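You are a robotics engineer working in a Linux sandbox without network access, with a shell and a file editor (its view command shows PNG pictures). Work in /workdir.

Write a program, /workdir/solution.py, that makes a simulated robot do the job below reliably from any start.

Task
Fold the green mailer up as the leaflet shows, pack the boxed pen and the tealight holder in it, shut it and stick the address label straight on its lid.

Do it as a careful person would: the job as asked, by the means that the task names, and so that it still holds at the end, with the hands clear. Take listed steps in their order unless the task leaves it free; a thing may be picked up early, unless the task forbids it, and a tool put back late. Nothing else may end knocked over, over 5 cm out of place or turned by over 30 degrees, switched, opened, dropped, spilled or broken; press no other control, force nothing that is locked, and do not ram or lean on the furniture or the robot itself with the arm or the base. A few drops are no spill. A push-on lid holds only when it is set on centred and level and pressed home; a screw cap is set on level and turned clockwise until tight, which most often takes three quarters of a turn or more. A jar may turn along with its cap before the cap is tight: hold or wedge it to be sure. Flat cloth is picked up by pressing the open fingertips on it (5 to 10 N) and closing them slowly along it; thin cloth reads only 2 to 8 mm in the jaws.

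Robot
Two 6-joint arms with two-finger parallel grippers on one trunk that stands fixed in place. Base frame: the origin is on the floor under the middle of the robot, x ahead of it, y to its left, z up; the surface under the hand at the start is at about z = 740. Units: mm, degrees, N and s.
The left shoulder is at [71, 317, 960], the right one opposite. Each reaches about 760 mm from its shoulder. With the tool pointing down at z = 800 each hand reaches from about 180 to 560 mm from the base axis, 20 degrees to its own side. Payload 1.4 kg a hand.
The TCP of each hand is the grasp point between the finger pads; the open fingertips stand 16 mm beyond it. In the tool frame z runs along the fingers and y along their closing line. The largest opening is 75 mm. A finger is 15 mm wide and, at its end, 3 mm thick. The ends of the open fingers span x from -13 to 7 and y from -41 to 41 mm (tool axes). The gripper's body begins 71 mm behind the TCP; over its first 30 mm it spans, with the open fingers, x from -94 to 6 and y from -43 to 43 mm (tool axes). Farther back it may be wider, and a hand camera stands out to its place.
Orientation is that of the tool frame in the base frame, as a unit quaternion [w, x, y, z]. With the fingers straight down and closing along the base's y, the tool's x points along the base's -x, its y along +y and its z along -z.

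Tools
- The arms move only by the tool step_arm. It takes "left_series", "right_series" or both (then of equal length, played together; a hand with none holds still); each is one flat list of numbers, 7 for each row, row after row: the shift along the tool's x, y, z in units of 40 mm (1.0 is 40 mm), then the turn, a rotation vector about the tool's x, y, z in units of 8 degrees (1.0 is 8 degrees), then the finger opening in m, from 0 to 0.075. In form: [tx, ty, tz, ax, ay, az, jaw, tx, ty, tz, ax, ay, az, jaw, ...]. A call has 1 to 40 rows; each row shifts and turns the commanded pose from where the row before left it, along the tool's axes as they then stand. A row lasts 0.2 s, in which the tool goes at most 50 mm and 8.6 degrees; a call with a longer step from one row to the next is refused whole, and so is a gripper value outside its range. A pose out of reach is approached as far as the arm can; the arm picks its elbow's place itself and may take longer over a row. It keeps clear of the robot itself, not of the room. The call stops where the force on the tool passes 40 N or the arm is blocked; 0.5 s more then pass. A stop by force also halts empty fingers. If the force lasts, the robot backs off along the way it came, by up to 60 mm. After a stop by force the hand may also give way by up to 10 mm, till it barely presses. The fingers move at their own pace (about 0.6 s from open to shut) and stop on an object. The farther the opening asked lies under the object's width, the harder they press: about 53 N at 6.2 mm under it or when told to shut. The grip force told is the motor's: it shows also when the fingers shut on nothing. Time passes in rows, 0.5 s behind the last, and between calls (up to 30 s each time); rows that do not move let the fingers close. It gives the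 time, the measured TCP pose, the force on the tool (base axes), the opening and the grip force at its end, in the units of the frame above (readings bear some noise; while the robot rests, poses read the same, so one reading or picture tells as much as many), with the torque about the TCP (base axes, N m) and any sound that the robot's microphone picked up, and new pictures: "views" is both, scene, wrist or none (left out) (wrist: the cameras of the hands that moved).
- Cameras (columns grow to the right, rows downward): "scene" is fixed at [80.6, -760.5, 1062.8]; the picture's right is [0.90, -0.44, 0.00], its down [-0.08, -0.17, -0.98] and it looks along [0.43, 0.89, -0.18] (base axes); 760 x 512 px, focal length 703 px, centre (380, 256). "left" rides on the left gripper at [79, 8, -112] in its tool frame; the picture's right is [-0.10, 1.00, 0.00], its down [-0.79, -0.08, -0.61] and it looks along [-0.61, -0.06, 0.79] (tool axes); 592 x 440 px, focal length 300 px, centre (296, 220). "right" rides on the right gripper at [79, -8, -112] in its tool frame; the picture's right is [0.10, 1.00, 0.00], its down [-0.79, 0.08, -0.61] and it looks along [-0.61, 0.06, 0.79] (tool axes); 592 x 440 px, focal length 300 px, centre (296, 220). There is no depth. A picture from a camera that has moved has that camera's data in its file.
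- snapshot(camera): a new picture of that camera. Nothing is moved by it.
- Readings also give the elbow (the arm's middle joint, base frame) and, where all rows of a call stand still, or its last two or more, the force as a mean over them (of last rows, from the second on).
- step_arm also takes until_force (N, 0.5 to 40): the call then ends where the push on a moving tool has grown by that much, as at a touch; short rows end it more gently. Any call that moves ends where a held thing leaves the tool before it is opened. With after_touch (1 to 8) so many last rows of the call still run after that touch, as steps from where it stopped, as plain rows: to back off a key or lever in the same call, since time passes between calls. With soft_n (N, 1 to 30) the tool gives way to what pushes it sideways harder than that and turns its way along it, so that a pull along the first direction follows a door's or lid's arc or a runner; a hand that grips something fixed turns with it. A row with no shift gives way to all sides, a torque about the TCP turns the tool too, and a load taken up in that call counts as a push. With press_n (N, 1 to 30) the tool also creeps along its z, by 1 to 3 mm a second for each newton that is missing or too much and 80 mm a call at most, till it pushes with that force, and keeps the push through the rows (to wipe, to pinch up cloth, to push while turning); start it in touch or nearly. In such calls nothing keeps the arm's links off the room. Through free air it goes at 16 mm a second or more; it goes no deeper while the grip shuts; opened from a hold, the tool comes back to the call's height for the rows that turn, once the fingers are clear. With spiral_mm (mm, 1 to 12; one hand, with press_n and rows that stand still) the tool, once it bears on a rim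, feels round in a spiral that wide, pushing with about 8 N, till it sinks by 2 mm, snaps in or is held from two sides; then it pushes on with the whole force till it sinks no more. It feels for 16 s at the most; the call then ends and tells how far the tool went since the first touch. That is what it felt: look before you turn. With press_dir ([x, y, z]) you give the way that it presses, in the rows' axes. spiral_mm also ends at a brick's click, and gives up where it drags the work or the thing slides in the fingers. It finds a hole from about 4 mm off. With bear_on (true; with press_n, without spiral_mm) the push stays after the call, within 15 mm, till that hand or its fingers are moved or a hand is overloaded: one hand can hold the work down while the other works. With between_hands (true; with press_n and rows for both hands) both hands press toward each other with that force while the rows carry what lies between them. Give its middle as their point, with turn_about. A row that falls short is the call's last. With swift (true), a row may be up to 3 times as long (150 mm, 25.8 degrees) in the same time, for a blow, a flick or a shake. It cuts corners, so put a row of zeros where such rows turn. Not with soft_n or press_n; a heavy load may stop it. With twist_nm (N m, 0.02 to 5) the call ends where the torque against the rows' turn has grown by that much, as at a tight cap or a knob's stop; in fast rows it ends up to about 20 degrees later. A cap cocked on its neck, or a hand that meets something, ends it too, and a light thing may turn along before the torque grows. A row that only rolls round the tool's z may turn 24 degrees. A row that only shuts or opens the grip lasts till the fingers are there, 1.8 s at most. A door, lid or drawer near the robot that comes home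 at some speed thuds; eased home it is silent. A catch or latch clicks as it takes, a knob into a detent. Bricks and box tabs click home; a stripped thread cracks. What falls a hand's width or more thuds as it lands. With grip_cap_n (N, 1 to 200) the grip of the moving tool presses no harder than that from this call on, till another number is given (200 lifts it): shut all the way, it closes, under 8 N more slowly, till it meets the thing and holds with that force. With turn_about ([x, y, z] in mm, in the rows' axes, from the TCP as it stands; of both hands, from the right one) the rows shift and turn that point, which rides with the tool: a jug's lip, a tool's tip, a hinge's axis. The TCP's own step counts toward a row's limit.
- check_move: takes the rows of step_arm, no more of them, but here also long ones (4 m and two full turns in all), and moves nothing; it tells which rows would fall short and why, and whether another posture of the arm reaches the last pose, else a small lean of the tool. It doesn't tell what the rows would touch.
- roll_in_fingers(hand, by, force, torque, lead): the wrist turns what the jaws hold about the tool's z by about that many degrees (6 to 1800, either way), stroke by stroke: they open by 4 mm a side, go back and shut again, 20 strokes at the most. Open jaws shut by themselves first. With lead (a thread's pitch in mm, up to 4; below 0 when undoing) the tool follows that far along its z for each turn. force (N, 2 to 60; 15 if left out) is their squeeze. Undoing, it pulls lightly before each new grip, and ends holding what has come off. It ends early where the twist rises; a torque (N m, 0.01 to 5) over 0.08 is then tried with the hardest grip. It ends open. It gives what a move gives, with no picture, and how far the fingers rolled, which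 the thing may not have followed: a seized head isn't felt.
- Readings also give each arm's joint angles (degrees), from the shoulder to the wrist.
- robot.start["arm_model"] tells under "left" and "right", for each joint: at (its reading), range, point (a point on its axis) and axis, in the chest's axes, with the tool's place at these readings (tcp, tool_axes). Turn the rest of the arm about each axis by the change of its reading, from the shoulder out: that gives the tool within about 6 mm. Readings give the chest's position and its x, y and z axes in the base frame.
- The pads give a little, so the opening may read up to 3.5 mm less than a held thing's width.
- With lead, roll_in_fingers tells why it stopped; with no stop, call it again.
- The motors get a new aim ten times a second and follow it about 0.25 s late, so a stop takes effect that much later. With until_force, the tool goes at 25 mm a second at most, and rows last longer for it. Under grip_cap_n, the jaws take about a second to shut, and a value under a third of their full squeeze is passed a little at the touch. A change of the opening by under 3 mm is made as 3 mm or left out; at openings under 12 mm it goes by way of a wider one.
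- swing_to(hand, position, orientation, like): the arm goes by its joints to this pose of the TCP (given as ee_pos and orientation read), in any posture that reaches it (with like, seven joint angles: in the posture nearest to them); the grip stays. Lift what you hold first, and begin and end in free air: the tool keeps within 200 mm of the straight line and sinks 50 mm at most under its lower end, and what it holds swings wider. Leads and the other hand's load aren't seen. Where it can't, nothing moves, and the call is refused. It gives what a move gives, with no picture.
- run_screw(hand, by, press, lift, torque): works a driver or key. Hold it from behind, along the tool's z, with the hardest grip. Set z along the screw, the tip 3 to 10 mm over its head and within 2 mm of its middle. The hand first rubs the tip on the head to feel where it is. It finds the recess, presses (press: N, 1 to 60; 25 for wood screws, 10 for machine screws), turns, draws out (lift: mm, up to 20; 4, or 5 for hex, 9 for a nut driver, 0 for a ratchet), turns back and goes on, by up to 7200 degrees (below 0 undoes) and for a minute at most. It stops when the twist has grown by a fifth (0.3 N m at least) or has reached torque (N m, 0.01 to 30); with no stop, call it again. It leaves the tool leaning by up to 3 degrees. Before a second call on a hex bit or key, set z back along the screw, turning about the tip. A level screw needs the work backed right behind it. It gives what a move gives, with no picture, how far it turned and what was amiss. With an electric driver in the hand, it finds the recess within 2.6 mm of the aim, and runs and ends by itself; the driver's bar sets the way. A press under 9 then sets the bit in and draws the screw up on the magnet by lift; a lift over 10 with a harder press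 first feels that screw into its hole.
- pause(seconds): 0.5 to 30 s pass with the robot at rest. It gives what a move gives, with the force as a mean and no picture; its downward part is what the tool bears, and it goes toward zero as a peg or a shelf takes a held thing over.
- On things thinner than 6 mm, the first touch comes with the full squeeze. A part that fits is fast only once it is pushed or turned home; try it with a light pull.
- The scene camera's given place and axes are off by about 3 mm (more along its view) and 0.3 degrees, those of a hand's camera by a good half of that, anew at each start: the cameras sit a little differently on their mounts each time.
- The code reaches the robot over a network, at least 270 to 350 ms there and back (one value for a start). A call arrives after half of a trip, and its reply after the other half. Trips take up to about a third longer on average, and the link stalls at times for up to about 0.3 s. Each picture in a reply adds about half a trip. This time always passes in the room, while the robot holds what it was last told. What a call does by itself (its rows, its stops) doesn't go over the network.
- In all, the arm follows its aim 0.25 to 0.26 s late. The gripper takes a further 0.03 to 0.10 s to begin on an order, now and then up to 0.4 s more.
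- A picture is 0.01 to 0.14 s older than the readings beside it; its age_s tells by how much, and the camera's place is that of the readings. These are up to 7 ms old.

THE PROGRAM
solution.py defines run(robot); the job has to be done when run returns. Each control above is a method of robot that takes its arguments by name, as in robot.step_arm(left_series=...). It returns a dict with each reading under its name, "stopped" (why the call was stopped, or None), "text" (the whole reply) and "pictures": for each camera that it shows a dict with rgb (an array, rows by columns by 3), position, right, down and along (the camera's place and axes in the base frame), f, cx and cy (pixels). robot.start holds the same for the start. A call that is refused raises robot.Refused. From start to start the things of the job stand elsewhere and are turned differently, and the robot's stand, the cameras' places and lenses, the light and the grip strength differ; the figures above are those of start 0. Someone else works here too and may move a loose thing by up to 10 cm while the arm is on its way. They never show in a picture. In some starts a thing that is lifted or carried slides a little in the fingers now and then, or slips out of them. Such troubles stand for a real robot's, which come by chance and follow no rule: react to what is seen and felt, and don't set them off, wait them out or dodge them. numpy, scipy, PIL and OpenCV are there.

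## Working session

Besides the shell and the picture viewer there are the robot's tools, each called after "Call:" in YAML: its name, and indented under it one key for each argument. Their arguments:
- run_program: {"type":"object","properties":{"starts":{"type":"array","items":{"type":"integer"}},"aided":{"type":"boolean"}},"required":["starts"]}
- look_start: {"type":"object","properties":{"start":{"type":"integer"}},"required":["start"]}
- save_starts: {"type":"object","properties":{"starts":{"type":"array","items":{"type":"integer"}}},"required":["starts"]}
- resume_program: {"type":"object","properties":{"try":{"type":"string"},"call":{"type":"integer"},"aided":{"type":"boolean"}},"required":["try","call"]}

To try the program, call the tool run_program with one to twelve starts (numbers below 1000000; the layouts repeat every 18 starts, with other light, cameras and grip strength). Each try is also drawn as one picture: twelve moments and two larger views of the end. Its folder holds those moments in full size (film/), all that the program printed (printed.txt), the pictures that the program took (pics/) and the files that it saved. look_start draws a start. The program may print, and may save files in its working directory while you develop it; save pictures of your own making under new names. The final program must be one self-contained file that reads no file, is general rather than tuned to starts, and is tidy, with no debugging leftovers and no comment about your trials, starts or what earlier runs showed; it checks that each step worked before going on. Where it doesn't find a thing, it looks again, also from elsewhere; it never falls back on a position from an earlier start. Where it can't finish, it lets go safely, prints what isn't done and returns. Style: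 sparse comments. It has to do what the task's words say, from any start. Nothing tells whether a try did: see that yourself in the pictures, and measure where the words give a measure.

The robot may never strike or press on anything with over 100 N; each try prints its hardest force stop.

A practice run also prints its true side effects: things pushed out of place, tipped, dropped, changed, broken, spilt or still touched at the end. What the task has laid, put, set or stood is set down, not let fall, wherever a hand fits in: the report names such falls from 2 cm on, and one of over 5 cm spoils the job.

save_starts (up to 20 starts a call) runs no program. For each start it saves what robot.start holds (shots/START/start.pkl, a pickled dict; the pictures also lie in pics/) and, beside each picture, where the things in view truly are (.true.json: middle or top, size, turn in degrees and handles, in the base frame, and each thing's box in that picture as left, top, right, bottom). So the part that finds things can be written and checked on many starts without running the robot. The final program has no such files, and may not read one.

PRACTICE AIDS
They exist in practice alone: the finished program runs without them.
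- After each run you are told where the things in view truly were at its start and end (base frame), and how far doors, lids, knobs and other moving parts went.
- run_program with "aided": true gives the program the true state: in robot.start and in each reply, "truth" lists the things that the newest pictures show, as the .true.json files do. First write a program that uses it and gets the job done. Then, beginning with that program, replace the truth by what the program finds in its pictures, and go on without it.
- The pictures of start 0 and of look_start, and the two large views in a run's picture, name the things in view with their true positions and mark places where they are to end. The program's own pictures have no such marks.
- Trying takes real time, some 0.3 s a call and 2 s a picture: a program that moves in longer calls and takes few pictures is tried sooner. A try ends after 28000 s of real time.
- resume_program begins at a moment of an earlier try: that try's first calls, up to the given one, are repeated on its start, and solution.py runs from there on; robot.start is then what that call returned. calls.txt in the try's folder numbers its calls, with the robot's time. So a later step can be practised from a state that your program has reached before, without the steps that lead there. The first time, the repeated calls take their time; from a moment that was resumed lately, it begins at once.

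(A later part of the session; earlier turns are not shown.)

```bash
cd /workdir && cat src/30_sight.py
```

```text
# ---------------------------------------------------------------- pictures


class View:
    """A picture with the pose T of its camera."""

    def __init__(self, name, picture):
        self.name, self.f = name, picture['f']
        self.centre = vec(picture['cx'], picture['cy']) - 0.5
        axes = np.c_[picture['right'], picture['down'], picture['along']]
        self.given = self.T = pose(picture['position'], Rotation.from_matrix(axes).as_matrix())
        self.rgb = cv2.GaussianBlur(picture['rgb'].astype(np.float32), (0, 0), 0.7)
        r, g, b = cv2.split(self.rgb)
        self.excess = g - r
        self.green, self.yellow = (g - r) / (g + r + 20), (g - b) / (g + b + 20)
        self.clear = np.ones(g.shape, np.float32)

    def pixel(self, P, T=None):
        Q = apply(inv(self.T if T is None else T), P)
        return np.where(Q[..., 2:] > 15, Q[..., :2] / np.maximum(Q[..., 2:], 1) * self.f + self.centre, -1e4)

    def ray(self, px):
        px = (np.asarray(px, float) - self.centre) / self.f
        return np.concatenate([px, np.ones(px.shape[:-1] + (1,))], -1) @ self.T[:3, :3].T

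    def onto(self, px, z):
        ray, eye = self.ray(px), self.T[:3, 3]
        return eye + ray * (z - eye[2]) / np.minimum(ray[..., 2:], -1e-3)

    def hide(self, parts):
        """Marks where the robot is in the way."""
        for part in parts:
            Q = apply(inv(self.T), part[:, :3])
            ahead = Q[:, 2] > part[:, 3] + 12
            if ahead.sum() < 2:
                continue
            ring = np.array([(cosd(a), sind(a)) for a in range(0, 360, 45)])
            spread = (part[ahead, 3] + 2.5)[:, None, None] * ring
            px = (Q[ahead, None, :2] + spread) / Q[ahead, None, 2:] * self.f + self.centre
            cv2.fillConvexPoly(self.clear, cv2.convexHull(np.int32(np.clip(px.reshape(-1, 2), -5000, 5000))), 0.0)


def sample(image, px, blank=0.0):
    flat = np.float32(px).reshape(-1, 2)
    rows = np.zeros((-(-len(flat) // 1024) * 1024 or 1024, 2), np.float32)
    rows[:len(flat)] = flat
    out = cv2.remap(image, rows.reshape(-1, 1024, 2), None, cv2.INTER_LINEAR, borderValue=(blank,) * 3)
    return out.reshape((-1,) + image.shape[2:])[:len(flat)].reshape(np.shape(px)[:-1] + image.shape[2:])


def across(view, P, along, T=None):
    """Where edge points show, and the picture's unit normal to the edge there."""
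    px = view.pixel(P, T)
    t = view.pixel(P + along, T) - px
    return px, np.c_[t[:, 1], -t[:, 0]] / np.maximum(np.linalg.norm(t, axis=1), 1e-9)[:, None]


def nearest_peak(response, offsets, valid):
    """In each row, the place of the strong valid peak that lies nearest to the middle."""
    left, mid, right = response[:, :-2], response[:, 1:-1], response[:, 2:]
    peak = valid[:, 1:-1] & (mid >= left) & (mid > right)
    peak &= mid > 0.5 * np.where(peak, mid, 0).max(1, keepdims=True)
    k = np.where(peak, np.abs(offsets[1:-1]), np.inf).argmin(1)
    rows = np.arange(len(k))
    a, b, c = left[rows, k], mid[rows, k], right[rows, k]
    shift = np.clip(0.5 * (a - c) / np.minimum(a - 2 * b + c, -1e-6), -1, 1)
    return offsets[1:-1][k] + shift * (offsets[1] - offsets[0]), peak.any(1)


FINGER_OUTLINE = np.array([(-29.1, 0.8, -12.6), (-19.1, 0.1, -0.7), (-6.9, 0, 12.4), (-4.2, -0.1, 14.1),
                           (4.9, 0.2, 15.1), (6.2, 2.4, 14.2), (5.9, 7.5, -12.2), (6.3, 22.2, -48.1)])


def camera_mount(view, mount, jaw):
    """The camera's pose in the tool frame, from the outline of the open fingers."""
    P, along = [], []
    for sign in (1, -1):
        line = (FINGER_OUTLINE + vec(0, jaw / 2, 0)) * vec(1, sign, 1)
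        for a, b in zip(line[:-1], line[1:]):
            count = int(max(3, np.linalg.norm(b - a) / 2.5))
            P += [a + (b - a) * t for t in (np.arange(count) + 0.5) / count]
            along += [unit(b - a) * sign] * count
    P, along, light, x = np.array(P), np.array(along), view.rgb.mean(-1), np.zeros(6)

    def placed(x):
        return mount @ pose(x[:3], rot(x[3:]))

    for reach in (10, 4, 2, 2):
        px, n = across(view, P, along, placed(x))
        t = np.arange(-reach - 1.5, reach + 1.6, 0.5)
        profile = sample(light, px[:, None] + t[:, None] * n[:, None])
        rise = profile[:, 4:] - profile[:, :-4]
        shift, ok = nearest_peak(rise, t[2:-2], rise > 12)
        seen = px + shift[:, None] * n
        x = least_squares(lambda x: np.r_[2 * ((view.pixel(P, placed(x)) - seen) * n).sum(1)[ok], x[:3] / 1.5,
                                          x[3:] / 0.2], x, loss='soft_l1').x
    return placed(x), np.mean(ok & (np.abs(shift) < 0.6))


# ---------------------------------------------------------------- tracking the mailer

RIM = np.vstack([np.c_[p.rim, np.full(len(p.rim), k)] for k, p in enumerate(PANELS)])
RIM_PANEL = RIM[:, 7].astype(int)
ERRORS = {'left': slice(0, 24), 'right': slice(24, 48), 'scene': slice(48, 54)}
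PLACE, ANGLES = slice(54, 57), slice(57, 73)


class Outline:
    """The edges of the card that a view should show: steps from green to anything else, and cut edges on green."""

    def __init__(self, view, frames):
        F, eye = np.array(frames)[RIM_PANEL], view.T[:3, 3]
        P = np.einsum('nij,nj->ni', F[:, :3, :3], RIM[:, :3]) + F[:, :3, 3]
        out, face = np.einsum('nij,nj->ni', F[:, :3, :3], RIM[:, 3:6]), F[:, :3, 2]
        face = face * np.sign(((eye - P) * face).sum(1))[:, None]
        keep = sample(view.clear, view.pixel(P)) > 0.99
        P, out, face, cut, panel = P[keep], out[keep], face[keep], RIM[keep, 6] > 0, RIM_PANEL[keep]
        edge, along = P + face * CARD / 2, np.cross(out, face)
        px, n = across(view, edge, along)
        n *= np.sign(((view.pixel(edge + out) - px) * n).sum(1))[:, None]
        width = ((view.pixel(edge - face * CARD) - px) * n).sum(1)
        far = np.linalg.norm(edge - eye, axis=1)
        seen = (1 - card_hit(frames, eye, edge)) * far < 2

        def green_at(offset):
            return np.isfinite(card_hit(frames, eye, eye + view.ray(px + offset[:, None] * n)))

        inner, outer = green_at(np.full(len(px), -3.0)), green_at(np.maximum(width, 0) + 3)
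        step = seen & inner & ~outer & ~green_at(np.full(len(px), 1.5))
        line = seen & inner & outer & cut & (width > 1.0)
        keep = step | line
        self.P, self.n, self.line = np.where(line[:, None], P, edge)[keep], n[keep], line[keep]
        self.width, self.panel, self.scale = width[keep], panel[keep], view.f / far[keep]
        self.view, self.frames, self.px = view, frames, view.pixel(self.P)

    def slopes(self):
        """How far the edges move in the picture with the camera's pose, the mailer's place and the folds."""
        T, rad = self.view.T, np.pi / 180
        Q = apply(inv(T), self.P)
        g = np.c_[self.n, -(self.n * Q[:, :2]).sum(1) / Q[:, 2]] * self.view.f / Q[:, 2:]
        w = g @ T[:3, :3].T
        columns = [-g, np.cross(g, Q) * rad, w[:, :2], np.cross(self.P - self.frames[0][:3, 3], w)[:, 2:] * rad]
        for k in range(1, len(PANELS)):
            F = self.frames[k]
            turn = np.cross(self.P - apply(F, PANELS[k].pivot), w) @ (F[:3, :3] @ PANELS[k].axis)
            columns.append((turn * CARRIES[self.panel, k] * rad)[:, None])
        return np.hstack(columns)

    def measure(self, reach):
        """How many pixels from its place each edge is seen, and whether it is seen."""
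        view, most = self.view, np.ceil(np.max(reach, initial=2))
        t = np.arange(-most - 4.5, most + 4.6, 0.5)
        px = self.px[:, None] + t[:, None] * self.n[:, None]
        green, excess, clear = (sample(image, px) for image in (view.green, view.excess, view.clear))

        def at(profile, steps):
            return profile[:, 8 + steps:len(t) - 8 + steps]

        near = (np.abs(t[8:-8]) <= np.reshape(reach, (-1, 1))) & (at(clear, -6) > 0.99) & (at(clear, 6) > 0.99)
        fall = at(excess, -2) - at(excess, 2)
        step = nearest_peak(fall, t[8:-8], near & (at(green, -6) > 0.08) & (at(green, 5) < 0.04) & (fall > 5))
        wide = (self.width > 4)[:, None]
        rims = np.where(wide, np.minimum(at(excess, -8), at(excess, 8)), np.minimum(at(excess, -6), at(excess, 6)))
        dip = rims - (at(excess, -1) + at(excess, 1)) / 2
        line = nearest_peak(dip, t[8:-8], near & (rims > 9) & (dip > 0.45 * rims))
        return np.where(self.line, line[0], step[0]), np.where(self.line, line[1], step[1])


class Tracker:
    """Kalman filter over the errors of both arms and of the scene camera, the mailer's place and its folds."""

    def __init__(self):
        self.x = np.zeros(73)
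        self.P = np.diag(np.r_[ERROR_SPREAD, ERROR_SPREAD, 3, 3, 6, 0.3, 0.3, 0.3, 100, 100, 30, np.full(16, 0.3)] ** 2)
        self.mount = {}

    @property
    def place(self):
        return self.x[PLACE]

    @property
    def M(self):
        return mailer_frame(self.place)

    def error(self, side):
        return self.x[ERRORS[side]]

    def angle(self, name):
        return self.x[ANGLES][FOLDS.index(name)]

    def doubt(self, name):
        return np.sqrt(np.diag(self.P)[ANGLES][FOLDS.index(name)])

    def frames(self):
        return panel_frames(self.M, self.x[ANGLES])

    def expect(self, name, angle, doubt):
        k = ANGLES.start + FOLDS.index(name)
        self.P[k, :] = self.P[:, k] = 0
        self.x[k], self.P[k, k] = angle, doubt ** 2

    def loosen(self, shift, turn):
        self.P[PLACE, PLACE] += np.diag(vec(shift, shift, turn) ** 2)

    def camera(self, view, x=None):
        e = (self.x if x is None else x)[ERRORS[view.name]]
        if view.name == 'scene':
            return view.given @ pose(e[:3], rot(e[3:]))
        return true_pose(view.name, view.joints, e) @ self.mount[view.name]

    def fit(self, view, reaches=(30, 18, 10, 6, 3, 2, 2)):
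        """Takes in a picture if enough of the card's edges are found in it; gives the share found of each panel."""
        start = self.camera(view)
        H = np.zeros((25, 73))
        H[6:, 54:] = np.eye(19)
        for k in range(73)[ERRORS[view.name]]:
            D = inv(start) @ self.camera(view, self.x + 0.01 * np.eye(73)[k])
            H[:6, k] = np.r_[D[:3, 3], rotvec(D[:3, :3])] / 0.01
        wobble = 0.2 if view.name == 'scene' else 1.0
        S = H @ self.P @ H.T + np.diag(np.r_[np.full(3, 0.5 * wobble), np.full(3, 0.12 * wobble), np.full(19, 0.02)] ** 2)
        prior, y = np.linalg.inv(S), np.zeros(25)
        for most in reaches:
            view.T = start @ pose(y[:3], rot(y[3:6]))
            edges = Outline(view, panel_frames(mailer_frame(self.place + y[6:9]), self.x[ANGLES] + y[9:]))
            J = edges.slopes()
            miss, found = edges.measure(np.clip(3 * np.sqrt((J @ S * J).sum(1)), 2, most))
            step, noise = np.zeros(25), 0.5 + edges.scale * np.where(edges.line, 1.5, 1.0)
            for _ in range(4):
                weight = found / (1 + ((miss - J @ step) / (0.3 + most / 3)) ** 2) / noise ** 2
                A = prior + (J.T * weight) @ J
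                step = np.linalg.solve(A, J.T @ (weight * miss) - prior @ y)
            y += step
        view.T = start @ pose(y[:3], rot(y[3:6]))
        view.edges, view.good = edges, found & (np.abs(miss - J @ step) < 0.8 + 0.6 * edges.scale)
        view.share, view.surprise = view.good.sum() / (len(found) + 10), y @ prior @ y
        if view.share < 0.4:
            view.T = start
            return False
        gain = self.P @ H.T @ prior
        self.x += gain @ y
        self.P -= gain @ (S - np.linalg.inv(A)) @ gain.T
        self.P = (self.P + self.P.T) / 2
        return True

    def search(self, views, shift, turn):
        """Looks for the mailer, folded as it is believed to be, far round its last place."""
        frames = panel_frames(np.eye(4), self.x[ANGLES])
        F = np.array(frames)[RIM_PANEL]
        inner, outer = (np.einsum('nij,nj->ni', F[:, :3, :3], RIM[:, :3] + d * RIM[:, 3:6]) + F[:, :3, 3] for d in (-9, 12))
        place, tests = self.place.copy(), []
        for view in views:
            view.T = self.camera(view)
            card, wood = (view.green > 0.08) & (view.yellow > 0.03), (view.green < -0.05) & (view.yellow > 0.09)
            free = np.isinf(card_hit(frames, apply(inv(self.M), view.T[:3, 3]), outer))
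            tests.append((view, cv2.GaussianBlur((np.float32(card) - 0.7 * wood) * view.clear, (0, 0), 1.5),
                          np.vstack([inner[::5], outer[free][::3]]),
                          np.r_[np.ones(len(inner[::5])), -np.ones(len(outer[free][::3]))]))
        for reach, step, swing, notch in ((shift, 12, turn, 5), (12, 3, 6, 1.5)):
            offsets = np.c_[grid(*[np.arange(-reach, reach + 1, step)] * 2)]
            offsets, best = np.c_[offsets, np.zeros(len(offsets))], (-np.inf, place)
            for yaw in np.arange(-swing, swing + 0.1, notch):
                M = mailer_frame(place + vec(0, 0, yaw))
                score = sum(sample(image, view.pixel(apply(M, P) + offsets[:, None])) @ sign
                            for view, image, P, sign in tests)
                if score.max() > best[0]:
                    best = score.max(), place + offsets[score.argmax()] + vec(0, 0, yaw)
            place = best[1]
        self.P[PLACE, :] = self.P[:, PLACE] = 0
        self.x[PLACE] = place
        self.loosen(10, 3)
        return best[0]
```

```bash
cd /workdir && cat src/40_rig.py src/45_fold.py src/50_job.py
```

```text
# ---------------------------------------------------------------- moving the arms

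LAG = vec(0.15, 0.34, 0.25, 0.22, 0.2, 0.2)
STIFFNESS = vec(80, 80, 80, 30, 25, 25)
PLINTH = vec(-90, -520, 780), vec(172, 520, 872)


def tip_at(point, R, tip=TIP):
    return pose(np.asarray(point, float) - R @ tip, R)


class Arm:
    def __init__(self, side, reply):
        self.side, self.jaw = side, 75.0
        self.reset(reply)

    def reset(self, reply):
        self.command = read_pose(reply, self.side)
        self.joints = solve_arm(self.side, self.command)[0]
        self.lean, self.trim, self.push, self.rests = np.zeros(6), np.zeros(6), np.zeros(3), 1

    def rested(self, reply):
        """Where the free hand comes to rest tells what pose the robot is really aiming at."""
        self.rests += 1
        expected = chain(self.side, self.joints + self.trim)[0]
        nearer = blend(expected, read_pose(reply, self.side), max(0.12, 1 / self.rests))
        self.command = nearer @ inv(expected) @ self.command

    def lead_in(self, steps):
        joints, jaw, push = steps[0]
        return [(self.joints + s * (joints - self.joints), jaw, s * push) for s in (0.25, 0.5, 0.75)] + steps

    def row(self, joints, jaw, push):
        """Rows that take the joints there, allowing for their friction and for a push on something."""
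        self.lean = np.clip(self.lean + (joints - self.joints) / 0.15, -1, 1)
        self.trim *= np.exp(-np.abs(joints - self.joints) / 10)
        self.joints, self.jaw, self.push = joints, jaw, push
        T, points, axes = chain(self.side, joints)
        torque = np.cross(axes, apply(T, TIP) - points) @ push / 1000
        goal = chain(self.side, joints + self.lean * LAG + self.trim + np.degrees(torque / STIFFNESS))[0]
        step, self.command = inv(self.command) @ goal, goal
        return list(step[:3, 3] / 40) + list(rotvec(step[:3, :3]) / 8) + [np.clip(jaw, 0, 75) / 1000]


class Rig:
    """The robot, moved by true poses."""

    def __init__(self, robot):
        self.robot, self.reply = robot, robot.start
        self.arms = {side: Arm(side, self.reply) for side in SIDE}
        self.track, self.holder = Tracker(), None
        self.blocks = [(pose((PLINTH[0] + PLINTH[1]) / 2), (PLINTH[1] - PLINTH[0]) / 2)]

    def read_joints(self, side):
        return solve_arm(side, read_pose(self.reply, side))[0]

    def tool(self, side):
        return true_pose(side, self.read_joints(side), self.track.error(side))

    def aim(self, side):
        return true_pose(side, self.arms[side].joints, self.track.error(side))

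    def gap(self, side):
        return self.reply[side + '_finger_gap']

    def parts(self, side):
        return arm_parts(side, self.read_joints(side), self.tool(side), self.gap(side))

    def views(self):
        views = [View(name, picture) for name, picture in self.reply.get('pictures', {}).items()]
        for view in views:
            if view.name != 'scene':
                view.joints = self.read_joints(view.name)
                self.track.mount.setdefault(view.name, inv(read_pose(self.reply, view.name)) @ view.given)
            view.T = self.track.camera(view)
            for side in SIDE:
                view.hide(self.parts(side)[:3] if side == view.name else self.parts(side))
        return views

    def play(self, steps, watch=False, **options):
        """Plays lists of (joints, jaw, push), one for each arm that moves; tells whether all of it ran."""
        count, views = max(len(s) for s in steps.values()), options.pop('views', None)
        steps = {side: s + s[-1:] * (count - len(s)) for side, s in steps.items()}
        if self.holder and self.holder not in steps:
            arm = self.arms[self.holder]
            steps[self.holder] = [(arm.joints, arm.jaw, np.r_[-0.6 * push[:2], arm.push[2]])
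                                  for _, _, push in steps[OTHER[self.holder]]]
        while count:
            series = {side + '_series': [float(n) for step in s[:40] for n in self.arms[side].row(*step)]
                      for side, s in steps.items()}
            if views and count <= 40:
                series['views'] = views
            self.reply = self.robot.step_arm(**series, **options)
            if self.reply['stopped'] or 'short' in self.reply['text']:
                for side in steps:
                    self.arms[side].reset(self.reply)
                slip = re.search(r'row (\d+).*held thing left', self.reply['text'])
                if watch or not slip:
                    return False
                steps = {side: self.arms[side].lead_in(s[int(slip[1]) - 1:]) for side, s in steps.items()}
            else:
                steps = {side: s[40:] for side, s in steps.items()}
            count = max(len(s) for s in steps.values())
        return True

    def line(self, side, poses, jaw=None, push=None, speed=12.0, turn=5.0, tip=TIP):
        """Steps along straight lines through true poses, each with its jaw opening and its push."""
        arm, error, offset = self.arms[side], self.track.error(side), pose(tip)
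        jaws = np.broadcast_to(arm.jaw if jaw is None else jaw, len(poses))
        pushes = np.broadcast_to(arm.push if push is None else push, (len(poses), 3))
        last, steps = (self.aim(side) @ offset, arm.jaw, arm.push), []
        for goal in zip([T @ offset for T in poses], jaws, pushes):
            distance, angle = apart(last[0], goal[0])
            count = int(np.ceil(max(distance / speed, angle / turn, abs(goal[1] - last[1]) / 15,
                                    np.linalg.norm(goal[2] - last[2]) / 5, 1)))
            for s in np.arange(1, count + 1) / count:
                joints, margin = joints_for(side, blend(last[0], goal[0], s) @ inv(offset), error)
                if margin < 0.5:
                    raise Failed(f'the {side} arm does not reach there')
                steps.append((joints, last[1] + s * (goal[1] - last[1]), last[2] + s * (goal[2] - last[2])))
            last = goal
        return steps

    def move(self, side, poses, jaw=None, push=None, speed=12.0, turn=5.0, tip=TIP, **options):
        return self.play({side: self.line(side, poses, jaw, push, speed, turn, tip)}, **options)

    def settle(self, side, within=1.0):
        """Takes up what friction has left between the aim and the free hand."""
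        arm = self.arms[side]
        for _ in range(3):
            if np.linalg.norm(apply(self.tool(side), TIP) - apply(self.aim(side), TIP)) < within:
                return
            arm.trim += np.clip(arm.joints - self.read_joints(side), -1.5, 1.5) * 0.8
            self.play({side: [(arm.joints, arm.jaw, arm.push)]})

    def room(self, side, joints, jaw, frames, others):
        """The least distance of an arm in this posture from everything known."""
        balls = np.vstack(arm_parts(side, joints, true_pose(side, joints, self.track.error(side)), jaw)[:-1])
        P, radius = balls[:, :3], balls[:, 3]
        least = min((P[:, 2] - radius).min() - DESK, card_distance(frames, balls).min(),
                    (cdist(P, others[:, :3]) - radius[:, None] - others[:, 3]).min() - 8)
        for T, half in self.blocks:
            beyond = np.maximum(np.abs(apply(inv(T), P)) - half, 0)
            least = min(least, (np.linalg.norm(beyond, axis=1) - radius).min())
        return least

    def route(self, side, goal, jaw):
        """Postures that take an arm to the goal through free air."""
        error, frames, others = self.track.error(side), self.track.frames(), np.vstack(self.parts(OTHER[side]))
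        first, (last, margin) = self.arms[side].joints, joints_for(side, goal, error)
        if margin < 0.5:
            raise Failed(f'the {side} arm does not reach there')
        ends = [self.room(side, q, w, frames, others) for q, w in ((first, self.arms[side].jaw), (last, jaw))]
        spots = [apply(chain(side, q)[0], TIP) for q in (first, last)]

        def spare(a, b):
            distance, angle = apart(chain(side, a)[0], chain(side, b)[0])
            least = 0.0
            for q in np.linspace(a, b, 3 + int(max(distance / 22, angle / 9)))[1:-1]:
                here = apply(chain(side, q)[0], TIP)
                need = min(15.0, *(room - 2 + 0.1 * np.linalg.norm(here - spot) for room, spot in zip(ends, spots)))
                least = min(least, self.room(side, q, jaw, frames, others) - need)
                if least < -25:
                    break
            return least

        def retreats(T):
            away = arm_base(side) - T[:3, 3]
            poses = [shifted(T, UP * 60), T @ pose((0, 0, -70)), shifted(T, UP * 130), T @ pose((0, 0, -140)),
                     shifted(T, vec(0, SIDE[side] * 90, 90)), shifted(T, unit(away) * 90 + UP * 70)]
            return [q for q, margin in (joints_for(side, P, error) for P in poses) if margin > 1]

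        nodes = [first, last, solve_arm(side, PARK[side])[0]] + retreats(self.aim(side)) + retreats(goal)
        weights, known = vec(6, 5, 4, 2, 2, 1), {}
        cost = np.array([[20 + np.linalg.norm((a - b) * weights) for b in nodes] for a in nodes])
        while True:
            before, path = dijkstra(cost, indices=0, return_predecessors=True)[1], [1]
            while path[0] != 0:
                path.insert(0, before[path[0]])
            fresh = [leg for leg in zip(path[:-1], path[1:]) if leg not in known]
            if not fresh:
                return [nodes[k] for k in path]
            for i, k in fresh:
                known[i, k] = known[k, i] = spare(nodes[i], nodes[k])
                cost[i, k] = cost[k, i] = cost[i, k] + (known[i, k] < 0) * (3000 - 500 * known[i, k])

    def way(self, side, goal, jaw=None, pace=1.0):
        jaw = self.arms[side].jaw if jaw is None else jaw
        postures, steps = self.route(side, goal, jaw), []
        for a, b in zip(postures[:-1], postures[1:]):
            poses = [chain(side, q)[0] for q in np.linspace(a, b, 9)]
            distance, angle = 8 * np.max([apart(A, B) for A, B in zip(poses[:-1], poses[1:])], axis=0)
            count = int(np.ceil(max(distance / 40, angle / 7, 0.01) / pace))
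            steps += [(q, jaw, np.zeros(3)) for q in np.linspace(a, b, count + 1)[1:]]
        return steps

    def travel(self, side, goal, jaw=None, pace=1.0, **options):
        steps = self.way(side, goal, jaw, pace)
        if not self.play({side: steps + steps[-1:]}, **options):
            raise Failed(f'the {side} arm was stopped on its way')
        self.arms[side].rested(self.reply)

    def park(self, *sides):
        for side in sides:
            self.travel(side, PARK[side])


PARK = {side: pose((300, 340 * SIDE[side], 950), rz(-20 * SIDE[side]) @ ry(-10) @ DOWN) for side in SIDE}


class Hand:
    """A hand led in the mailer's frame as the right one would be; the left one does the mirror image."""

    def __init__(self, rig, side, M=None):
        self.rig, self.side, self.M = rig, side, rig.track.M if M is None else M
        self.flip, self.tip = vec(OUT[side], 1, 1), TIP

    def finger(self, x, y):
        self.tip = TIP + vec(x, y * OUT[self.side], 0)
        return self

    def put(self, point, R):
        return self.M @ tip_at(self.flip * point, self.flip[:, None] * R * vec(1, OUT[self.side], 1), self.tip)

    def at(self, point, camera, out=0.0, back=0.0):
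        """The tip at a point; the camera sticks out toward an angle, and the tool leans outward and back."""
        return self.put(point, rot((-back, out, 0)) @ rz(camera) @ rx(180))

    def force(self, push):
        return None if push is None else (self.flip * np.asarray(push, float)) @ self.M[:3, :3].T

    def travel(self, T, jaw=None, **options):
        self.rig.travel(self.side, T, jaw, **options)

    def steps(self, poses, jaw=None, push=None, speed=12.0, turn=5.0):
        return self.rig.line(self.side, poses, jaw, self.force(push), speed, turn, self.tip)

    def move(self, poses, jaw=None, push=None, speed=12.0, turn=5.0, **options):
        if not self.rig.play({self.side: self.steps(poses, jaw, push, speed, turn)}, **options):
            raise Failed(f'the {self.side} arm was stopped')
# ---------------------------------------------------------------- bending a crease

SPRING = 0.06
GIVE = 0.5


def set_after(angle):
    """Where a crease comes to rest after it was bent so far."""
    return max(0.0, 0.6 * (angle - 15))


def bend_for(rest):
    return 15 + rest / 0.6


class Crease:
    """Places round the crease of a panel, in a hand's frame."""

    def __init__(self, hand, name, **folds):
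        track, panel = hand.rig.track, PANELS[INDEX[name]]
        angles = [folds.get(fold, track.angle(fold)) for fold in FOLDS]
        F = panel_frames(np.eye(4), angles)[INDEX[panel.parent]]
        self.origin = hand.flip * apply(F, (panel.corners[0] + panel.corners[-1]) / 2)
        self.flat, self.up = hand.flip * (F[:3, :3] @ -panel.normals[-1]), hand.flip * F[:3, 2]
        self.along = np.cross(self.flat, self.up)
        self.along *= np.sign(self.along[np.abs(self.along).argmax()])
        self.length, self.rest = np.linalg.norm(panel.corners[0] - panel.corners[-1]), max(0.0, track.angle(name))

    def radial(self, a):
        return cosd(a) * self.flat + sind(a) * self.up

    def normal(self, a):
        return self.radial(a + 90)

    def point(self, a, radius, along=0.0, behind=0.0):
        return self.origin + radius * self.radial(a) + along * self.along - behind * self.normal(a)

    def force(self, a, radius):
        return SPRING * self.length * max(0.0, a - max(self.rest, set_after(a))) / radius


def sweep(hand, stroke, angles, chunk=2, extra=0.0, most=8.0, report=None):
    """Plays stroke(angle) = (pose, jaw, push, way) and adds to the push along the way till the tip keeps up."""
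    rig = hand.rig
    for first in range(0, len(angles), chunk):
        poses, jaws, pushes, ways = zip(*[stroke(a) for a in angles[first:first + chunk]])
        hand.move(poses, jaws, [push + extra * way for push, way in zip(pushes, ways)], speed=8)
        lag = (apply(rig.aim(hand.side), hand.tip) - apply(rig.tool(hand.side), hand.tip)) @ hand.force(ways[-1])
        if report:
            report(angles[first:first + chunk][-1], pushes[-1] @ ways[-1] + extra, lag)
        extra = np.clip(extra + 0.25 * lag, -most, most)
    return extra


def ramp(x, table):
    """The row for x in a table whose first column rises."""
    table = np.array(table, float)
    return [np.interp(x, table[:, 0], column) for column in table.T[1:]]
# ---------------------------------------------------------------- finding the way round

SURVEY = ((0, 0, 0), (-25, 20, -85), (-20, -25, 85), (10, 25, 50), (-40, 0, 0), (5, -30, -50), (-30, 0, 60), (-30, 0, -60))


def look(rig, *cameras):
    """Takes pictures and brings the mailer's place and folds up to date."""
    views = []
    for camera in cameras:
        rig.reply = {**rig.reply, **rig.robot.snapshot(camera=camera)}
        views += rig.views()
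    return [view for view in views if rig.track.fit(view)]


def find_blank(rig):
    """Finds the flat blank, and learns from it where hands and cameras truly are."""
    track, views = rig.track, rig.views()
    track.x[PLACE] = 390, 0, -80
    track.search([view for view in views if view.name == 'scene'], 240, 100)
    for view in views:
        track.fit(view)
    rig.park('right', 'left')
    for side in SIDE:
        taken, others = 0, np.vstack(rig.parts(OTHER[side]))
        for pitch, roll, spin in SURVEY:
            spot = apply(track.M, (-30 * SIDE[side], 20, 0))
            way = spot - arm_base(side)
            R = rz(atan2d(way[1], way[0])) @ ry(pitch) @ rx(roll) @ rz(spin) @ DOWN
            T = tip_at(spot - 115 * R[:, 2], R)
            joints, margin = joints_for(side, T, track.error(side))
            if taken == 6 or margin < 4 or rig.room(side, joints, 75, track.frames(), others) < 30:
                continue
            rig.travel(side, T, views='wrist')
            view = rig.views()[0]
            if not taken:
                track.mount[side], _ = camera_mount(view, track.mount[side], rig.gap(side))
            taken += track.fit(view)
        rig.park(side)
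```

```bash
cd /workdir && cat exp/dev.py exp/e2.py dry.py build.py
```

```text
import pickle,os,time,traceback
np.set_printoptions(precision=1,suppress=True,linewidth=220)
SHORT={'front wall':'front','back wall':'back','right outer wall':'right outer','left outer wall':'left outer','right wall top':'right top','left wall top':'left top','right inner wall':'right inner','left inner wall':'left inner','tuck flap':'tuck','left lid wing':'left wing','right lid wing':'right wing'}
ABBR=lambda n:n if ' ' not in n else ''.join(w[0] for w in n.split()).capitalize()
class Spy:
    def __init__(s,robot): s._r=robot;s.start=robot.start;s.n=0;s.ang={};s.things={};s.note(robot.start);s.log=[]
    def note(s,r):
        s.last=r
        for t in r.get('truth',[]):
            s.things[t['name']]=t
            if t['name'].startswith('green mailer ') and 'now' in t: s.ang[SHORT.get(t['name'][13:],t['name'][13:])]=t['now']
    def __getattr__(s,name):
        f=getattr(s._r,name)
        if name=='Refused': return f
        def call(**k):
            r=f(**k);s.n+=1;s.note(r)
            extra=[l for l in r['text'].split('\n') if not any(w in l for w in ('_ee_pos','_orientation','_wrist_','_finger_gap','_grasp_force','_joint angles','_elbow','mean force','chest','joints allow','picture')) and not l.startswith('t:') and l.strip()]
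            if r.get('stopped'): print('   !',s.n,r['stopped'][:70],'FL',r['left_wrist_force'],'FR',r['right_wrist_force'])
            elif extra and extra!=['taken']: print('   !',s.n,*extra)
            return r
        return call
def key(r): return '/workdir/tmp/state/%s_%s_%s.pkl'%(r['t'],r['left_ee_pos'],r['right_ee_pos'])
def nearest(r):
    import glob
    F=glob.glob('/workdir/tmp/state/*.pkl');me=np.r_[r['t']*5,r['left_ee_pos'],r['right_ee_pos']]
    def d(f):
        a,b,c=os.path.basename(f)[:-4].split('_');return np.linalg.norm(np.r_[float(a)*5,eval(b),eval(c)]-me)
    f=min(F,key=d);print('resume',os.path.basename(f)[:8],'off %.1f'%d(f));return f
def say(rig,tag,side=None,tip=TIP):
    s=rig.robot;m=s.things.get('green mailer');Mi=inv(rig.track.M);o=[]
    for h in ([side] if side else []):
        o+=['err',ints(apply(Mi@rig.tool(h),tip)-apply(Mi@rig.aim(h),tip)),'F',ints(Mi[:3,:3]@rig.reply[h+'_wrist_force']),'gap %.0f'%rig.gap(h)]
    if m: o+=['dM',ints(true_place(rig)-rig.track.place),*(['tilt',m['tilt']] if m['tilt'] else [])]
    print(s.n,tag,*o,changed(s))
def changed(s):
    old=s.__dict__.setdefault('shown',{});o=' '.join('%s=%d'%(ABBR(k),v) for k,v in s.ang.items() if abs(v-old.get(k,0))>=1.5)
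    old.update({k:v for k,v in s.ang.items() if abs(v-old.get(k,0))>=1.5});return o
def ints(v): return ','.join('%d'%round(x) for x in v)
def true_place(rig):
    m=rig.robot.things['green mailer'];return vec(*m['centre'][:2],m['yaw'])+getattr(rig,'gauge',0)
def cheat(rig):
    rig.track.x[PLACE]=true_place(rig)
    for k,v in rig.robot.ang.items(): rig.track.expect(k,v,2)
def est(rig):
    print('    est-true',rig.track.place-true_place(rig),' '.join('%s=%.0f/%d(%.0f)'%(ABBR(k),rig.track.angle(k),v,rig.track.doubt(k)) for k,v in rig.robot.ang.items() if abs(rig.track.angle(k)-v)>=2.5))
_fit=Tracker.fit
def fit_logged(self,view,*a,**k):
    rec=dict(x=self.x.copy(),P=self.P.copy(),mount=dict(self.mount),n=SPY.n,name=view.name,ang=dict(SPY.ang),m=SPY.things.get('green mailer'),reply={k:v for k,v in SPY.last.items() if k!='truth'},gauge=getattr(RIG,'gauge',0))
    ok=_fit(self,view,*a,**k)
    pickle.dump(rec,open('fits.pkl','ab'))
    if not ok or view.surprise>40 or view.share<.55: print('   fit',SPY.n,view.name,ok,'share %.2f of %d surprise %.0f'%(view.share,len(view.good),view.surprise))
    return ok
Tracker.fit=fit_logged
def stages(robot,steps,stop=None):
    global SPY,RIG
    spy=SPY=Spy(robot);rig=RIG=Rig(spy);done=[]
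    if robot.start['t']>0:
        d=pickle.load(open(nearest(robot.start),'rb'));done=d['done'];rig.__dict__.update(d['rig']);spy.n=d['n'];spy.ang={**d['ang'],**spy.ang};spy.things={**d['things'],**spy.things}
        rig.track=Tracker();rig.track.__dict__.update(d['track'])
        for h in SIDE: a=Arm(h,robot.start);a.__dict__.update(d['arms'][h]);rig.arms[h]=a
    def save(name):
        done.append(name)
        pickle.dump(dict(done=done,rig={k:v for k,v in rig.__dict__.items() if k not in('robot','reply','track','arms')},track=rig.track.__dict__,arms={h:a.__dict__ for h,a in rig.arms.items()},n=spy.n,ang=spy.ang,things=spy.things),open(key(rig.reply),'wb'))
        print('== %s done: call %d t %.0f'%(name,spy.n,rig.reply['t']))
    try:
        for name,f in steps:
            if name in done: continue
            f(rig)
            if name=='find' and 'green mailer' in spy.things: rig.gauge=rig.track.place-true_place(rig);rig.gauge[2]=0;print('gauge',rig.gauge)
            save(name)
            if name==stop: break
    except Exception: print(traceback.format_exc()[-900:])
def snap(rig,*c):
    for x in c: rig.reply={**rig.reply,**rig.robot.snapshot(camera=x)}

def tell(h,tag): say(h.rig,tag,h.side,h.tip)
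def clear(rig,side,tag=''):
    """least distances of the arm as it stands from each panel (true angles)"""
    ang=[rig.robot.ang.get(n,0) for n in FOLDS];F=panel_frames(mailer_frame(true_place(rig)),ang)
    o=[]
    for name,p in zip(('f+','f-','body','wrist','boom','cam'),rig.parts(side)):
        d=card_distance(F,p).min(1);o+=['%s:%s=%.0f'%(name,ABBR(PANELS[k].name),d[k]) for k in np.argsort(d)[:3] if d[k]<4]
    print('     near',tag,*o)
def press(h,point,stance,force):
    h.travel(h.at((*point,35),*stance),jaw=0)
    h.move([h.at((*point,8),*stance),h.at((*point,4),*stance),h.at((*point,4),*stance)],push=[(0,0,0),(0,0,0),(0,0,-force)],speed=7);h.rig.holder=h.side
def rise(rig,side,by=35):
    rig.holder=None
    T=rig.aim(side);rig.move(side,[T,shifted(T,UP*by)],push=(0,0,0))
def refit(rig,shift=2,turn=1):
    rig.track.loosen(shift,turn)
    for x in rig.views(): rig.track.fit(x)
    est(rig)
def both(rig,make,**options):
    if not rig.play({side:make(side) for side in SIDE},**options): raise Failed('stopped')
def pry(rig,side,v,hold,back=-4,lean=9,co=.3,N=7,top=50,jaw=50,cam=-104):
    name=side+(' back ear' if v>0 else ' front ear')
    press(Hand(rig,OTHER[side]),(55,v),hold,14)
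    mk=lambda:Hand(rig,side).finger(5,-jaw/2);w=mk();S=(cam,lean,back)
    w.travel(w.at((165,v,30),*S),jaw=jaw,views='both');refit(rig)
    for attempt in range(4):
        w=mk();A=np.arange(0,top+1,5)
        w.move([w.at((158,v,6),*S),w.at((158,v,0),*S),w.at((158,v,0),*S),w.at((148,v,0),*S),w.at((148,v,0),*S)],push=[(0,0,0),(0,0,-3),(0,0,-4),(-N+2,0,-3.5),(-N-1,0,-2.5)],speed=5);tell(w,'pushed')
        w.move([w.at((EAR_U+53*cosd(a),v,1+53*sind(a)),cam,lean-co*a,back) for a in A],push=[(-N*cosd(a),0,-N*sind(a)) for a in A]);tell(w,'top')
        w.move([w.at((EAR_U+r*cosd(top),v,1+r*sind(top)),cam,lean-co*top,back) for r in (54,62)]+[w.at((165,v,30),*S)],push=(0,0,0),views='both')
        rig.track.expect(name,8,8);refit(rig);tell(w,'off')
        if rig.robot.ang.get(name,9)>6: break
def natural(side,point,lean,spin):
    way=point-arm_base(side)
    return tip_at(point,rz(atan2d(way[1],way[0]))@ry(-lean)@rz(spin*SIDE[side])@DOWN)
def drag(rig,goal,spots=((130,0),(130,0))):
    for attempt in range(3):
        start=rig.track.place.copy();miss=np.subtract(goal,start)
        if np.hypot(*miss[:2])<10 and abs(miss[2])<3: break
        def at(side,s,z):
            u,v=spots[side=='right'];return natural(side,apply(mailer_frame(start+s*miss),(OUT[side]*u,v,z)),20,-40)
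        for side in SIDE: rig.travel(side,at(side,0,35),jaw=0)
        def path(side):
            way=unit(at(side,1,0)[:3,3]-at(side,0,0)[:3,3])
            return rig.line(side,[at(side,0,8),at(side,0,4),at(side,0,4)]+[at(side,s,4) for s in np.linspace(0,1,7)[1:]]+[at(side,1,4),at(side,1,4),at(side,1,40)],push=[(0,0,0),(0,0,0),(0,0,-6)]+[way*2.5-UP*6]*7+[(0,0,0)]*2,speed=10)
        steps={side:path(side) for side in SIDE};n=max(map(len,steps.values()))
        steps={side:[s[int(round(k))] for k in np.linspace(0,len(s)-1,n)] for side,s in steps.items()}
        rig.play(steps,views='both')
        rig.track.x[PLACE]=goal;refit(rig,10,4);print('dragged to',rig.track.place)
def square(rig): drag(rig,(345,-10,-90))
def lift(rig):
    pry(rig,'left',86,(-90,20,-15),back=-4)
def folded(panel,**folds):
    return panel_frames(np.eye(4),[folds.get(n.replace(' ','_'),0) for n in FOLDS])[INDEX[panel]]
def grip(pu,pv,beta,opt):
    z=-vec(cosd(beta),np.sign(pv)*sind(beta),0);x=opt*vec(-sind(beta),np.sign(pv)*cosd(beta),0)
    return tip_at((pu,pv,CARD/2),np.c_[x,np.cross(z,x),z])
def put(w,T): return w.put(apply(T,TIP),T[:3,:3])
def step(w,poses,tag,jaw=None,push=None,**k):
    w.move(poses,jaw,push,**k);tell(w,tag)
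def leave(rig,side):
    rise(rig,side,25);rig.park(side)
def scoop(rig,side,wall,G,jaw=30):
    ear='right_%s_ear'%wall;F=lambda e:folded(ear.replace('_',' '),**{ear:e});R=(F(40)@G)[:3,:3];pu,pv,_=apply(G,TIP)
    w=Hand(rig,side).finger(0,-jaw/2);at=lambda u,z:w.put((u,pv,z),R);on=lambda e,u:w.put(apply(F(e),(u,pv,0)),R)
    w.travel(at(170,22),jaw=jaw);w.move([at(158,7)],speed=8);rig.settle(side)
    step(w,[at(143,6.5)],'under',speed=5)
    step(w,[on(22,142),on(32,139),on(40,135),on(41,pu)],'lifted',push=[(0,0,1),(-1,0,1),(-2,0,1),(-2,0,0)],speed=6)
    w=Hand(rig,side)
    step(w,[put(w,F(40)@G)]*3,'shut',jaw=0,push=(0,0,0),speed=6)
def turn(rig,side,wall,G,T,goal,A):
    ear='right_%s_ear'%wall;start=rig.track.place.copy()
    for a in A:
        e,F,s=ramp(a,T);w=Hand(rig,side,mailer_frame(start+s*(goal-start)))
        step(w,[put(w,folded(ear.replace('_',' '),**{wall:a,ear:e})@G)],'a=%d e=%d'%(a,e),push=(0,0,-F),speed=10)
    rig.track.x[PLACE]=start+s*(goal-start)
def release(rig,side):
    T=rig.aim(side);rig.move(side,[T,T,T@pose((0,0,-45))],jaw=[15,30,30],push=(0,0,0),views='both');say(rig,'off')
GB=grip(128,105,27,-1)
TB=[(0,40,3,0),(30,35,4,.2),(60,28,5,.5),(80,10,6,.7),(92,-3,7,.8),(105,-25,9,.9),(125,-38,13,1),(150,-44,17,1)]
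def take_back(rig):
    scoop(rig,'left','back',GB);leave(rig,'right')
def back(rig):
    turn(rig,'left','back',GB,TB,vec(385,-40,-65),(30,60,80,92,105,125,140,150))
    turn(rig,'left','back',GB,[(79,0,0,1),(92,-3,1,1),(105,-20,2,1),(125,-34,5,1)],vec(385,-40,-65),(125,105,92,79))
    turn(rig,'left','back',GB,[(79,0,0,1),(80,0,0,1)],vec(425,-20,-72),(79,))
    release(rig,'left');cheat(rig)
GF=grip(128,-105,38,1)
TF=[(0,40,3,0),(30,26,4,.2),(60,20,5,.5),(80,8,6,.7),(92,-3,7,.8),(105,-10,9,.9),(130,-12,13,1)]
def take_front(rig):
    cheat(rig);pry(rig,'right',-86,(-90,25,-5),back=-4);scoop(rig,'right','front',GF);leave(rig,'left')
def front(rig):
    turn(rig,'right','front',GF,TF,vec(410,-10,-80),(60,92,130));cheat(rig)
def flatten(rig):
    cheat(rig);w=Hand(rig,'left');a0=rig.track.angle('front')
    at=lambda a,gap=3:w.at(apply(folded('front',front=a),(30,-HALF_V-57,1.3-gap)),-90,20,-15)
    w.travel(at(a0,35),jaw=0);step(w,[at(a0,8),at(a0),at(a0+3)],'on',push=[(0,0,0),(0,1,-4),(0,3,-13)],speed=8)
    T=rig.aim('right');rig.move('right',[T,T,T@pose((0,0,-70))],jaw=[15,35,35],push=(0,0,0));tell(w,'let go')
    for a,F in ((145,(0,3,-16)),(160,(0,2,-19)),(170,(0,1,-22)),(176,(0,0,-25))): step(w,[at(a)],'a=%d'%a,push=F,speed=8)
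    snap(rig,'scene')
    step(w,[at(160),at(140),at(120),at(104),shifted(at(95,20),UP*40)],'off',push=[(0,1,-12),(0,2,-8),(0,2,-3),(0,0,0),(0,0,0)]);cheat(rig)
def take(rig,side,panel,G,away=55,jaw=30,**folds):
    w=Hand(rig,side);T=put(w,folded(panel,**folds)@G)
    w.travel(T@pose((0,0,-away)),jaw=jaw);step(w,[T],'in',speed=10);step(w,[T,T],'shut',jaw=0)
GH=grip(86,100,41,1)
def held(rig,side,a,lift=0,tilt=0,place=None):
    return put(Hand(rig,side,None if place is None else mailer_frame(place)),pose((0,0,lift),ry(tilt))@folded('back',back=a)@GH)
def hold(rig,side):
    cheat(rig);rig.rest=rig.track.angle('back');take(rig,side,'back',GH,jaw=40,back=rig.rest)
    step(Hand(rig,side),[held(rig,side,85)],'upright',push=(0,0,-10));rig.holder=side;cheat(rig)
def hem_ear(rig,side,r=42):
    w=Hand(rig,side);e0=rig.track.angle(side+' front ear');a=rig.track.angle('front')
    def at(e,gap=3,a=90):
        F=folded('right front ear',front=a,right_front_ear=e);p=apply(F,(EAR_U+r,-HALF_V-30,1.3-gap-1.3))
        jaw=np.clip(p[1]+HALF_V+3+(8 if e<120 else 0),8 if e<170 else 0,75)
        return w.finger(0,-jaw/2-1.5).at(p,-180,35,0),jaw,F[:3,2]*3.7*min(max(e-e0,0),.4*e+9)/r*vec(1,e<110,1)*.7
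    w.travel(shifted(at(e0,16,a)[0],UP*50+w.force((25,0,0))),jaw=8);step(w,[at(e0,16,a)[0]],'behind',speed=12)
    for E in ((e0,15,30,45),(60,75,90),(105,120),(135,150),(165,172,172)):
        P,J,F=zip(*[at(e) for e in E]);step(w,P,'e=%d'%E[-1],jaw=J,push=F)
    snap(rig,'scene')
    P,J,F=zip(*[at(e) for e in (160,140,120,100)]);step(w,list(P)+[shifted(at(90,10)[0],UP*50+w.force((35,0,0)))],'off',jaw=list(J)+[J[-1]],push=(0,0,0),speed=16);cheat(rig)
def push_ear(rig,side,wall,top=125,r=42):
    s=1 if wall=='back' else -1;w=Hand(rig,side);e0=rig.track.angle('%s %s ear'%(side,wall));a=rig.track.angle(wall);ear='right_%s_ear'%wall
    def at(e,r=r,gap=5):
        F=folded(ear.replace('_',' '),**{wall:a,ear:e});out,back=ramp(e,[(0,38,0),(90,40,-10 if s>0 else -5),(125,40,-12 if s>0 else -5)])
        return w.at(apply(F,(EAR_U+r,s*(HALF_V+35),-gap)),-170,out,back),F[:3,2]*3.7*min(max(e-e0,0),.4*e+9+max(-e0,0)*.4)/r
    w.travel(shifted(at(e0,r,16)[0],UP*45+w.force((25,0,0))),jaw=0);step(w,[at(e0,r,16)[0]],'behind',speed=12)
    for E in ((e0,15,30,45),(60,75,90),(105,top)): step(w,[at(e)[0] for e in E],'e=%d'%E[-1],push=[at(e)[1] for e in E])
    E=(100,75,55);step(w,[at(e)[0] for e in E]+[shifted(at(50,r,12)[0],UP*45+w.force((35,0,0)))],'off',push=(0,0,0),speed=16);cheat(rig)
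def ears(rig,side):
    push_ear(rig,side,'back');hem_ear(rig,side);snap(rig,'scene')
ROLL=[(0,0,0,50,8,0,0),(1,15,8,48,12,-.3,1),(2,30,15,45,20,-1,1),(3,45,18,42,30,-1.5,.5),(4,60,22,38,40,-2,0),(5,75,32,33,52,-2.3,-.7),(6,86,52,28,60,-3.3,-2.5),(7,90,78,22,0,-4,-4),(8,90,100,18,0,-4,-5.5),
      (9,90,120,13,0,-3,-5.5),(10,90,140,8,0,-2,-4.5),(11,90,160,3,0,-1,-3),(12,90,180,0,0,0,0)]
def roll_pose(w,k,r=48,dz=0,du=0):
    phi,psi,lean,jaw,fu,fz=ramp(k,ROLL);d=lambda a:vec(cosd(a),0,sind(a))
    p=vec(HALF_U+du,-15,1.3+dz)+69.1*d(phi)+6.6*d(phi+psi/2)+r*d(phi+psi)-2.8*d(phi+psi+90)
    if k>=7: jaw=(99.6-1.5-p[0])/cosd(lean)
    return w.finger(0,jaw/2+1.5).at(p,-90,lean,-18),jaw if k<12 else 0,vec(fu,0,fz)
def under(rig,side):
    o=OTHER[side];h=Hand(rig,o);w=Hand(rig,side);rest=rig.rest
    w.travel(roll_pose(w,0,dz=25,du=50)[0],jaw=8)
    rig.holder=None;step(h,[held(rig,o,rest),held(rig,o,rest,15,6)],'lifted',push=(0,0,0));snap(rig,'scene')
    step(w,[roll_pose(w,0,dz=18,du=45)[0],roll_pose(w,0,dz=18)[0]],'under',speed=10)
    step(h,[held(rig,o,rest),held(rig,o,82)],'down',push=[(0,0,0),(0,0,-12)]);rig.holder=o;cheat(rig)
def roll(rig,side):
    o=OTHER[side];w=Hand(rig,side)
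    for K in ((1,2),(3,4),(5,),(6,),(7,),(8,),(9,),(10,),(11,),(12,12)):
        P,J,F=zip(*[roll_pose(w,k) for k in K]);step(w,P,'k=%d'%K[-1],jaw=J,push=F)
        if K[-1]==6: step(Hand(rig,o),[held(rig,o,90)],'upright') if not setattr(rig,'holder',None) else 0;rig.holder=o
        if K[-1] in (7,10,12): snap(rig,'scene')
    T=rig.aim(side);w=Hand(rig,side);step(w,[T,T,shifted(T,UP*80)],'off',jaw=[15,30,30],push=(0,0,0));snap(rig,'scene')
STEPS=[('find',find_blank),('lift',lift),('take_back',take_back),('back',back),('take_front',take_front),('front',front),('flatten',flatten),
       ('hold',lambda r:hold(r,'right')),('ears',lambda r:ears(r,'left')),('under',lambda r:under(r,'left')),('roll',lambda r:roll(r,'left'))]
DRY_ANGLES=eval(os.environ.get('A','{}'))
def run(robot): stages(robot,STEPS)
"""dry.py [state-file-substring | x,y,yaw:stage] : runs solution.py's stages on a perfect, blind robot (reach check)."""
import sys,pickle,glob,os,numpy as np
sys.path.insert(0,'/workdir');os.makedirs('/tmp/dry',exist_ok=True);os.chdir('/tmp/dry')
import solution as S
from solution import *
class Fake:
    Refused=RuntimeError
    def __init__(s,T,jaw,t):
        s.T=T;s.jaw=jaw;s.t=t;s.start=s.reply();s.low=99;s.rows=0
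    def reply(s):
        r=dict(t=round(s.t,1),stopped=None,text='',pictures={})
        for h in SIDE:
            q=Rotation.from_matrix(s.T[h][:3,:3]).as_quat()
            r.update({h+'_ee_pos':list(s.T[h][:3,3].round(1)),h+'_orientation':[q[3],*q[:3]],h+'_finger_gap':s.jaw[h],h+'_wrist_force':[0,0,0],h+'_grasp_force':0})
        return r
    def step_arm(s,**k):
        for h in SIDE:
            A=np.reshape(k.get(h+'_series',[]),(-1,7))
            for r in A:
                if np.linalg.norm(r[:3])*40>50 or np.linalg.norm(r[3:6])*8>8.6: print('ROW TOO LONG',r)
                s.T[h]=s.T[h]@pose(r[:3]*40,rot(r[3:6]*8));s.jaw[h]=r[6]*1000;s.low=min(s.low,solve_arm(h,s.T[h])[1])
            s.t+=.2*len(A)
        s.t+=1;return s.reply()
    def snapshot(s,**k): return s.reply()
    def pause(s,**k): return s.reply()
def go(steps,place=None,first=None,angles={},quiet=False,state=None):
    f=Fake({h:PARK[h].copy() for h in SIDE},{h:75. for h in SIDE},0.);spy=S.SPY=S.Spy(f);spy.ang={n:150 for n in FOLDS};rig=S.RIG=Rig(spy);rig.dry=True
    if place is not None: rig.track.x[PLACE]=place
    for k,v in angles.items(): rig.track.expect(k,v,2)
    names=[n for n,_ in steps];out=[]
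    for n,fn in steps[names.index(first):]:
        f.low=99;t=f.t
        try: fn(rig);out.append('%s %.0f (%.0fs)'%(n,f.low,f.t-t))
        except Failed as e:
            import traceback;tb=[x for x in traceback.extract_tb(sys.exc_info()[2]) if x.name not in('go','line','steps','move','route','way','travel')]
            out.append('%s FAILED %s @%s:%d'%(n,e,tb[-1].name,tb[-1].lineno));break
    print(place,'; '.join(out))
for n in ('say','est','clear','tell','cheat','rep'): setattr(S,n,lambda *a,**k:None)
S.look=lambda rig,*a,**k:[]
if __name__=='__main__':
    for p in sys.argv[2:]: go(S.STEPS,eval(p),sys.argv[1],getattr(S,'DRY_ANGLES',{}))
import sys,glob
parts=sorted(glob.glob('/workdir/src/*.py'))+sys.argv[1:]
open('/workdir/solution.py','w').write('\n\n'.join(open(p).read().rstrip('\n')+'\n' for p in parts))
import py_compile;py_compile.compile('/workdir/solution.py',cfile='/tmp/x.pyc',doraise=True)
```

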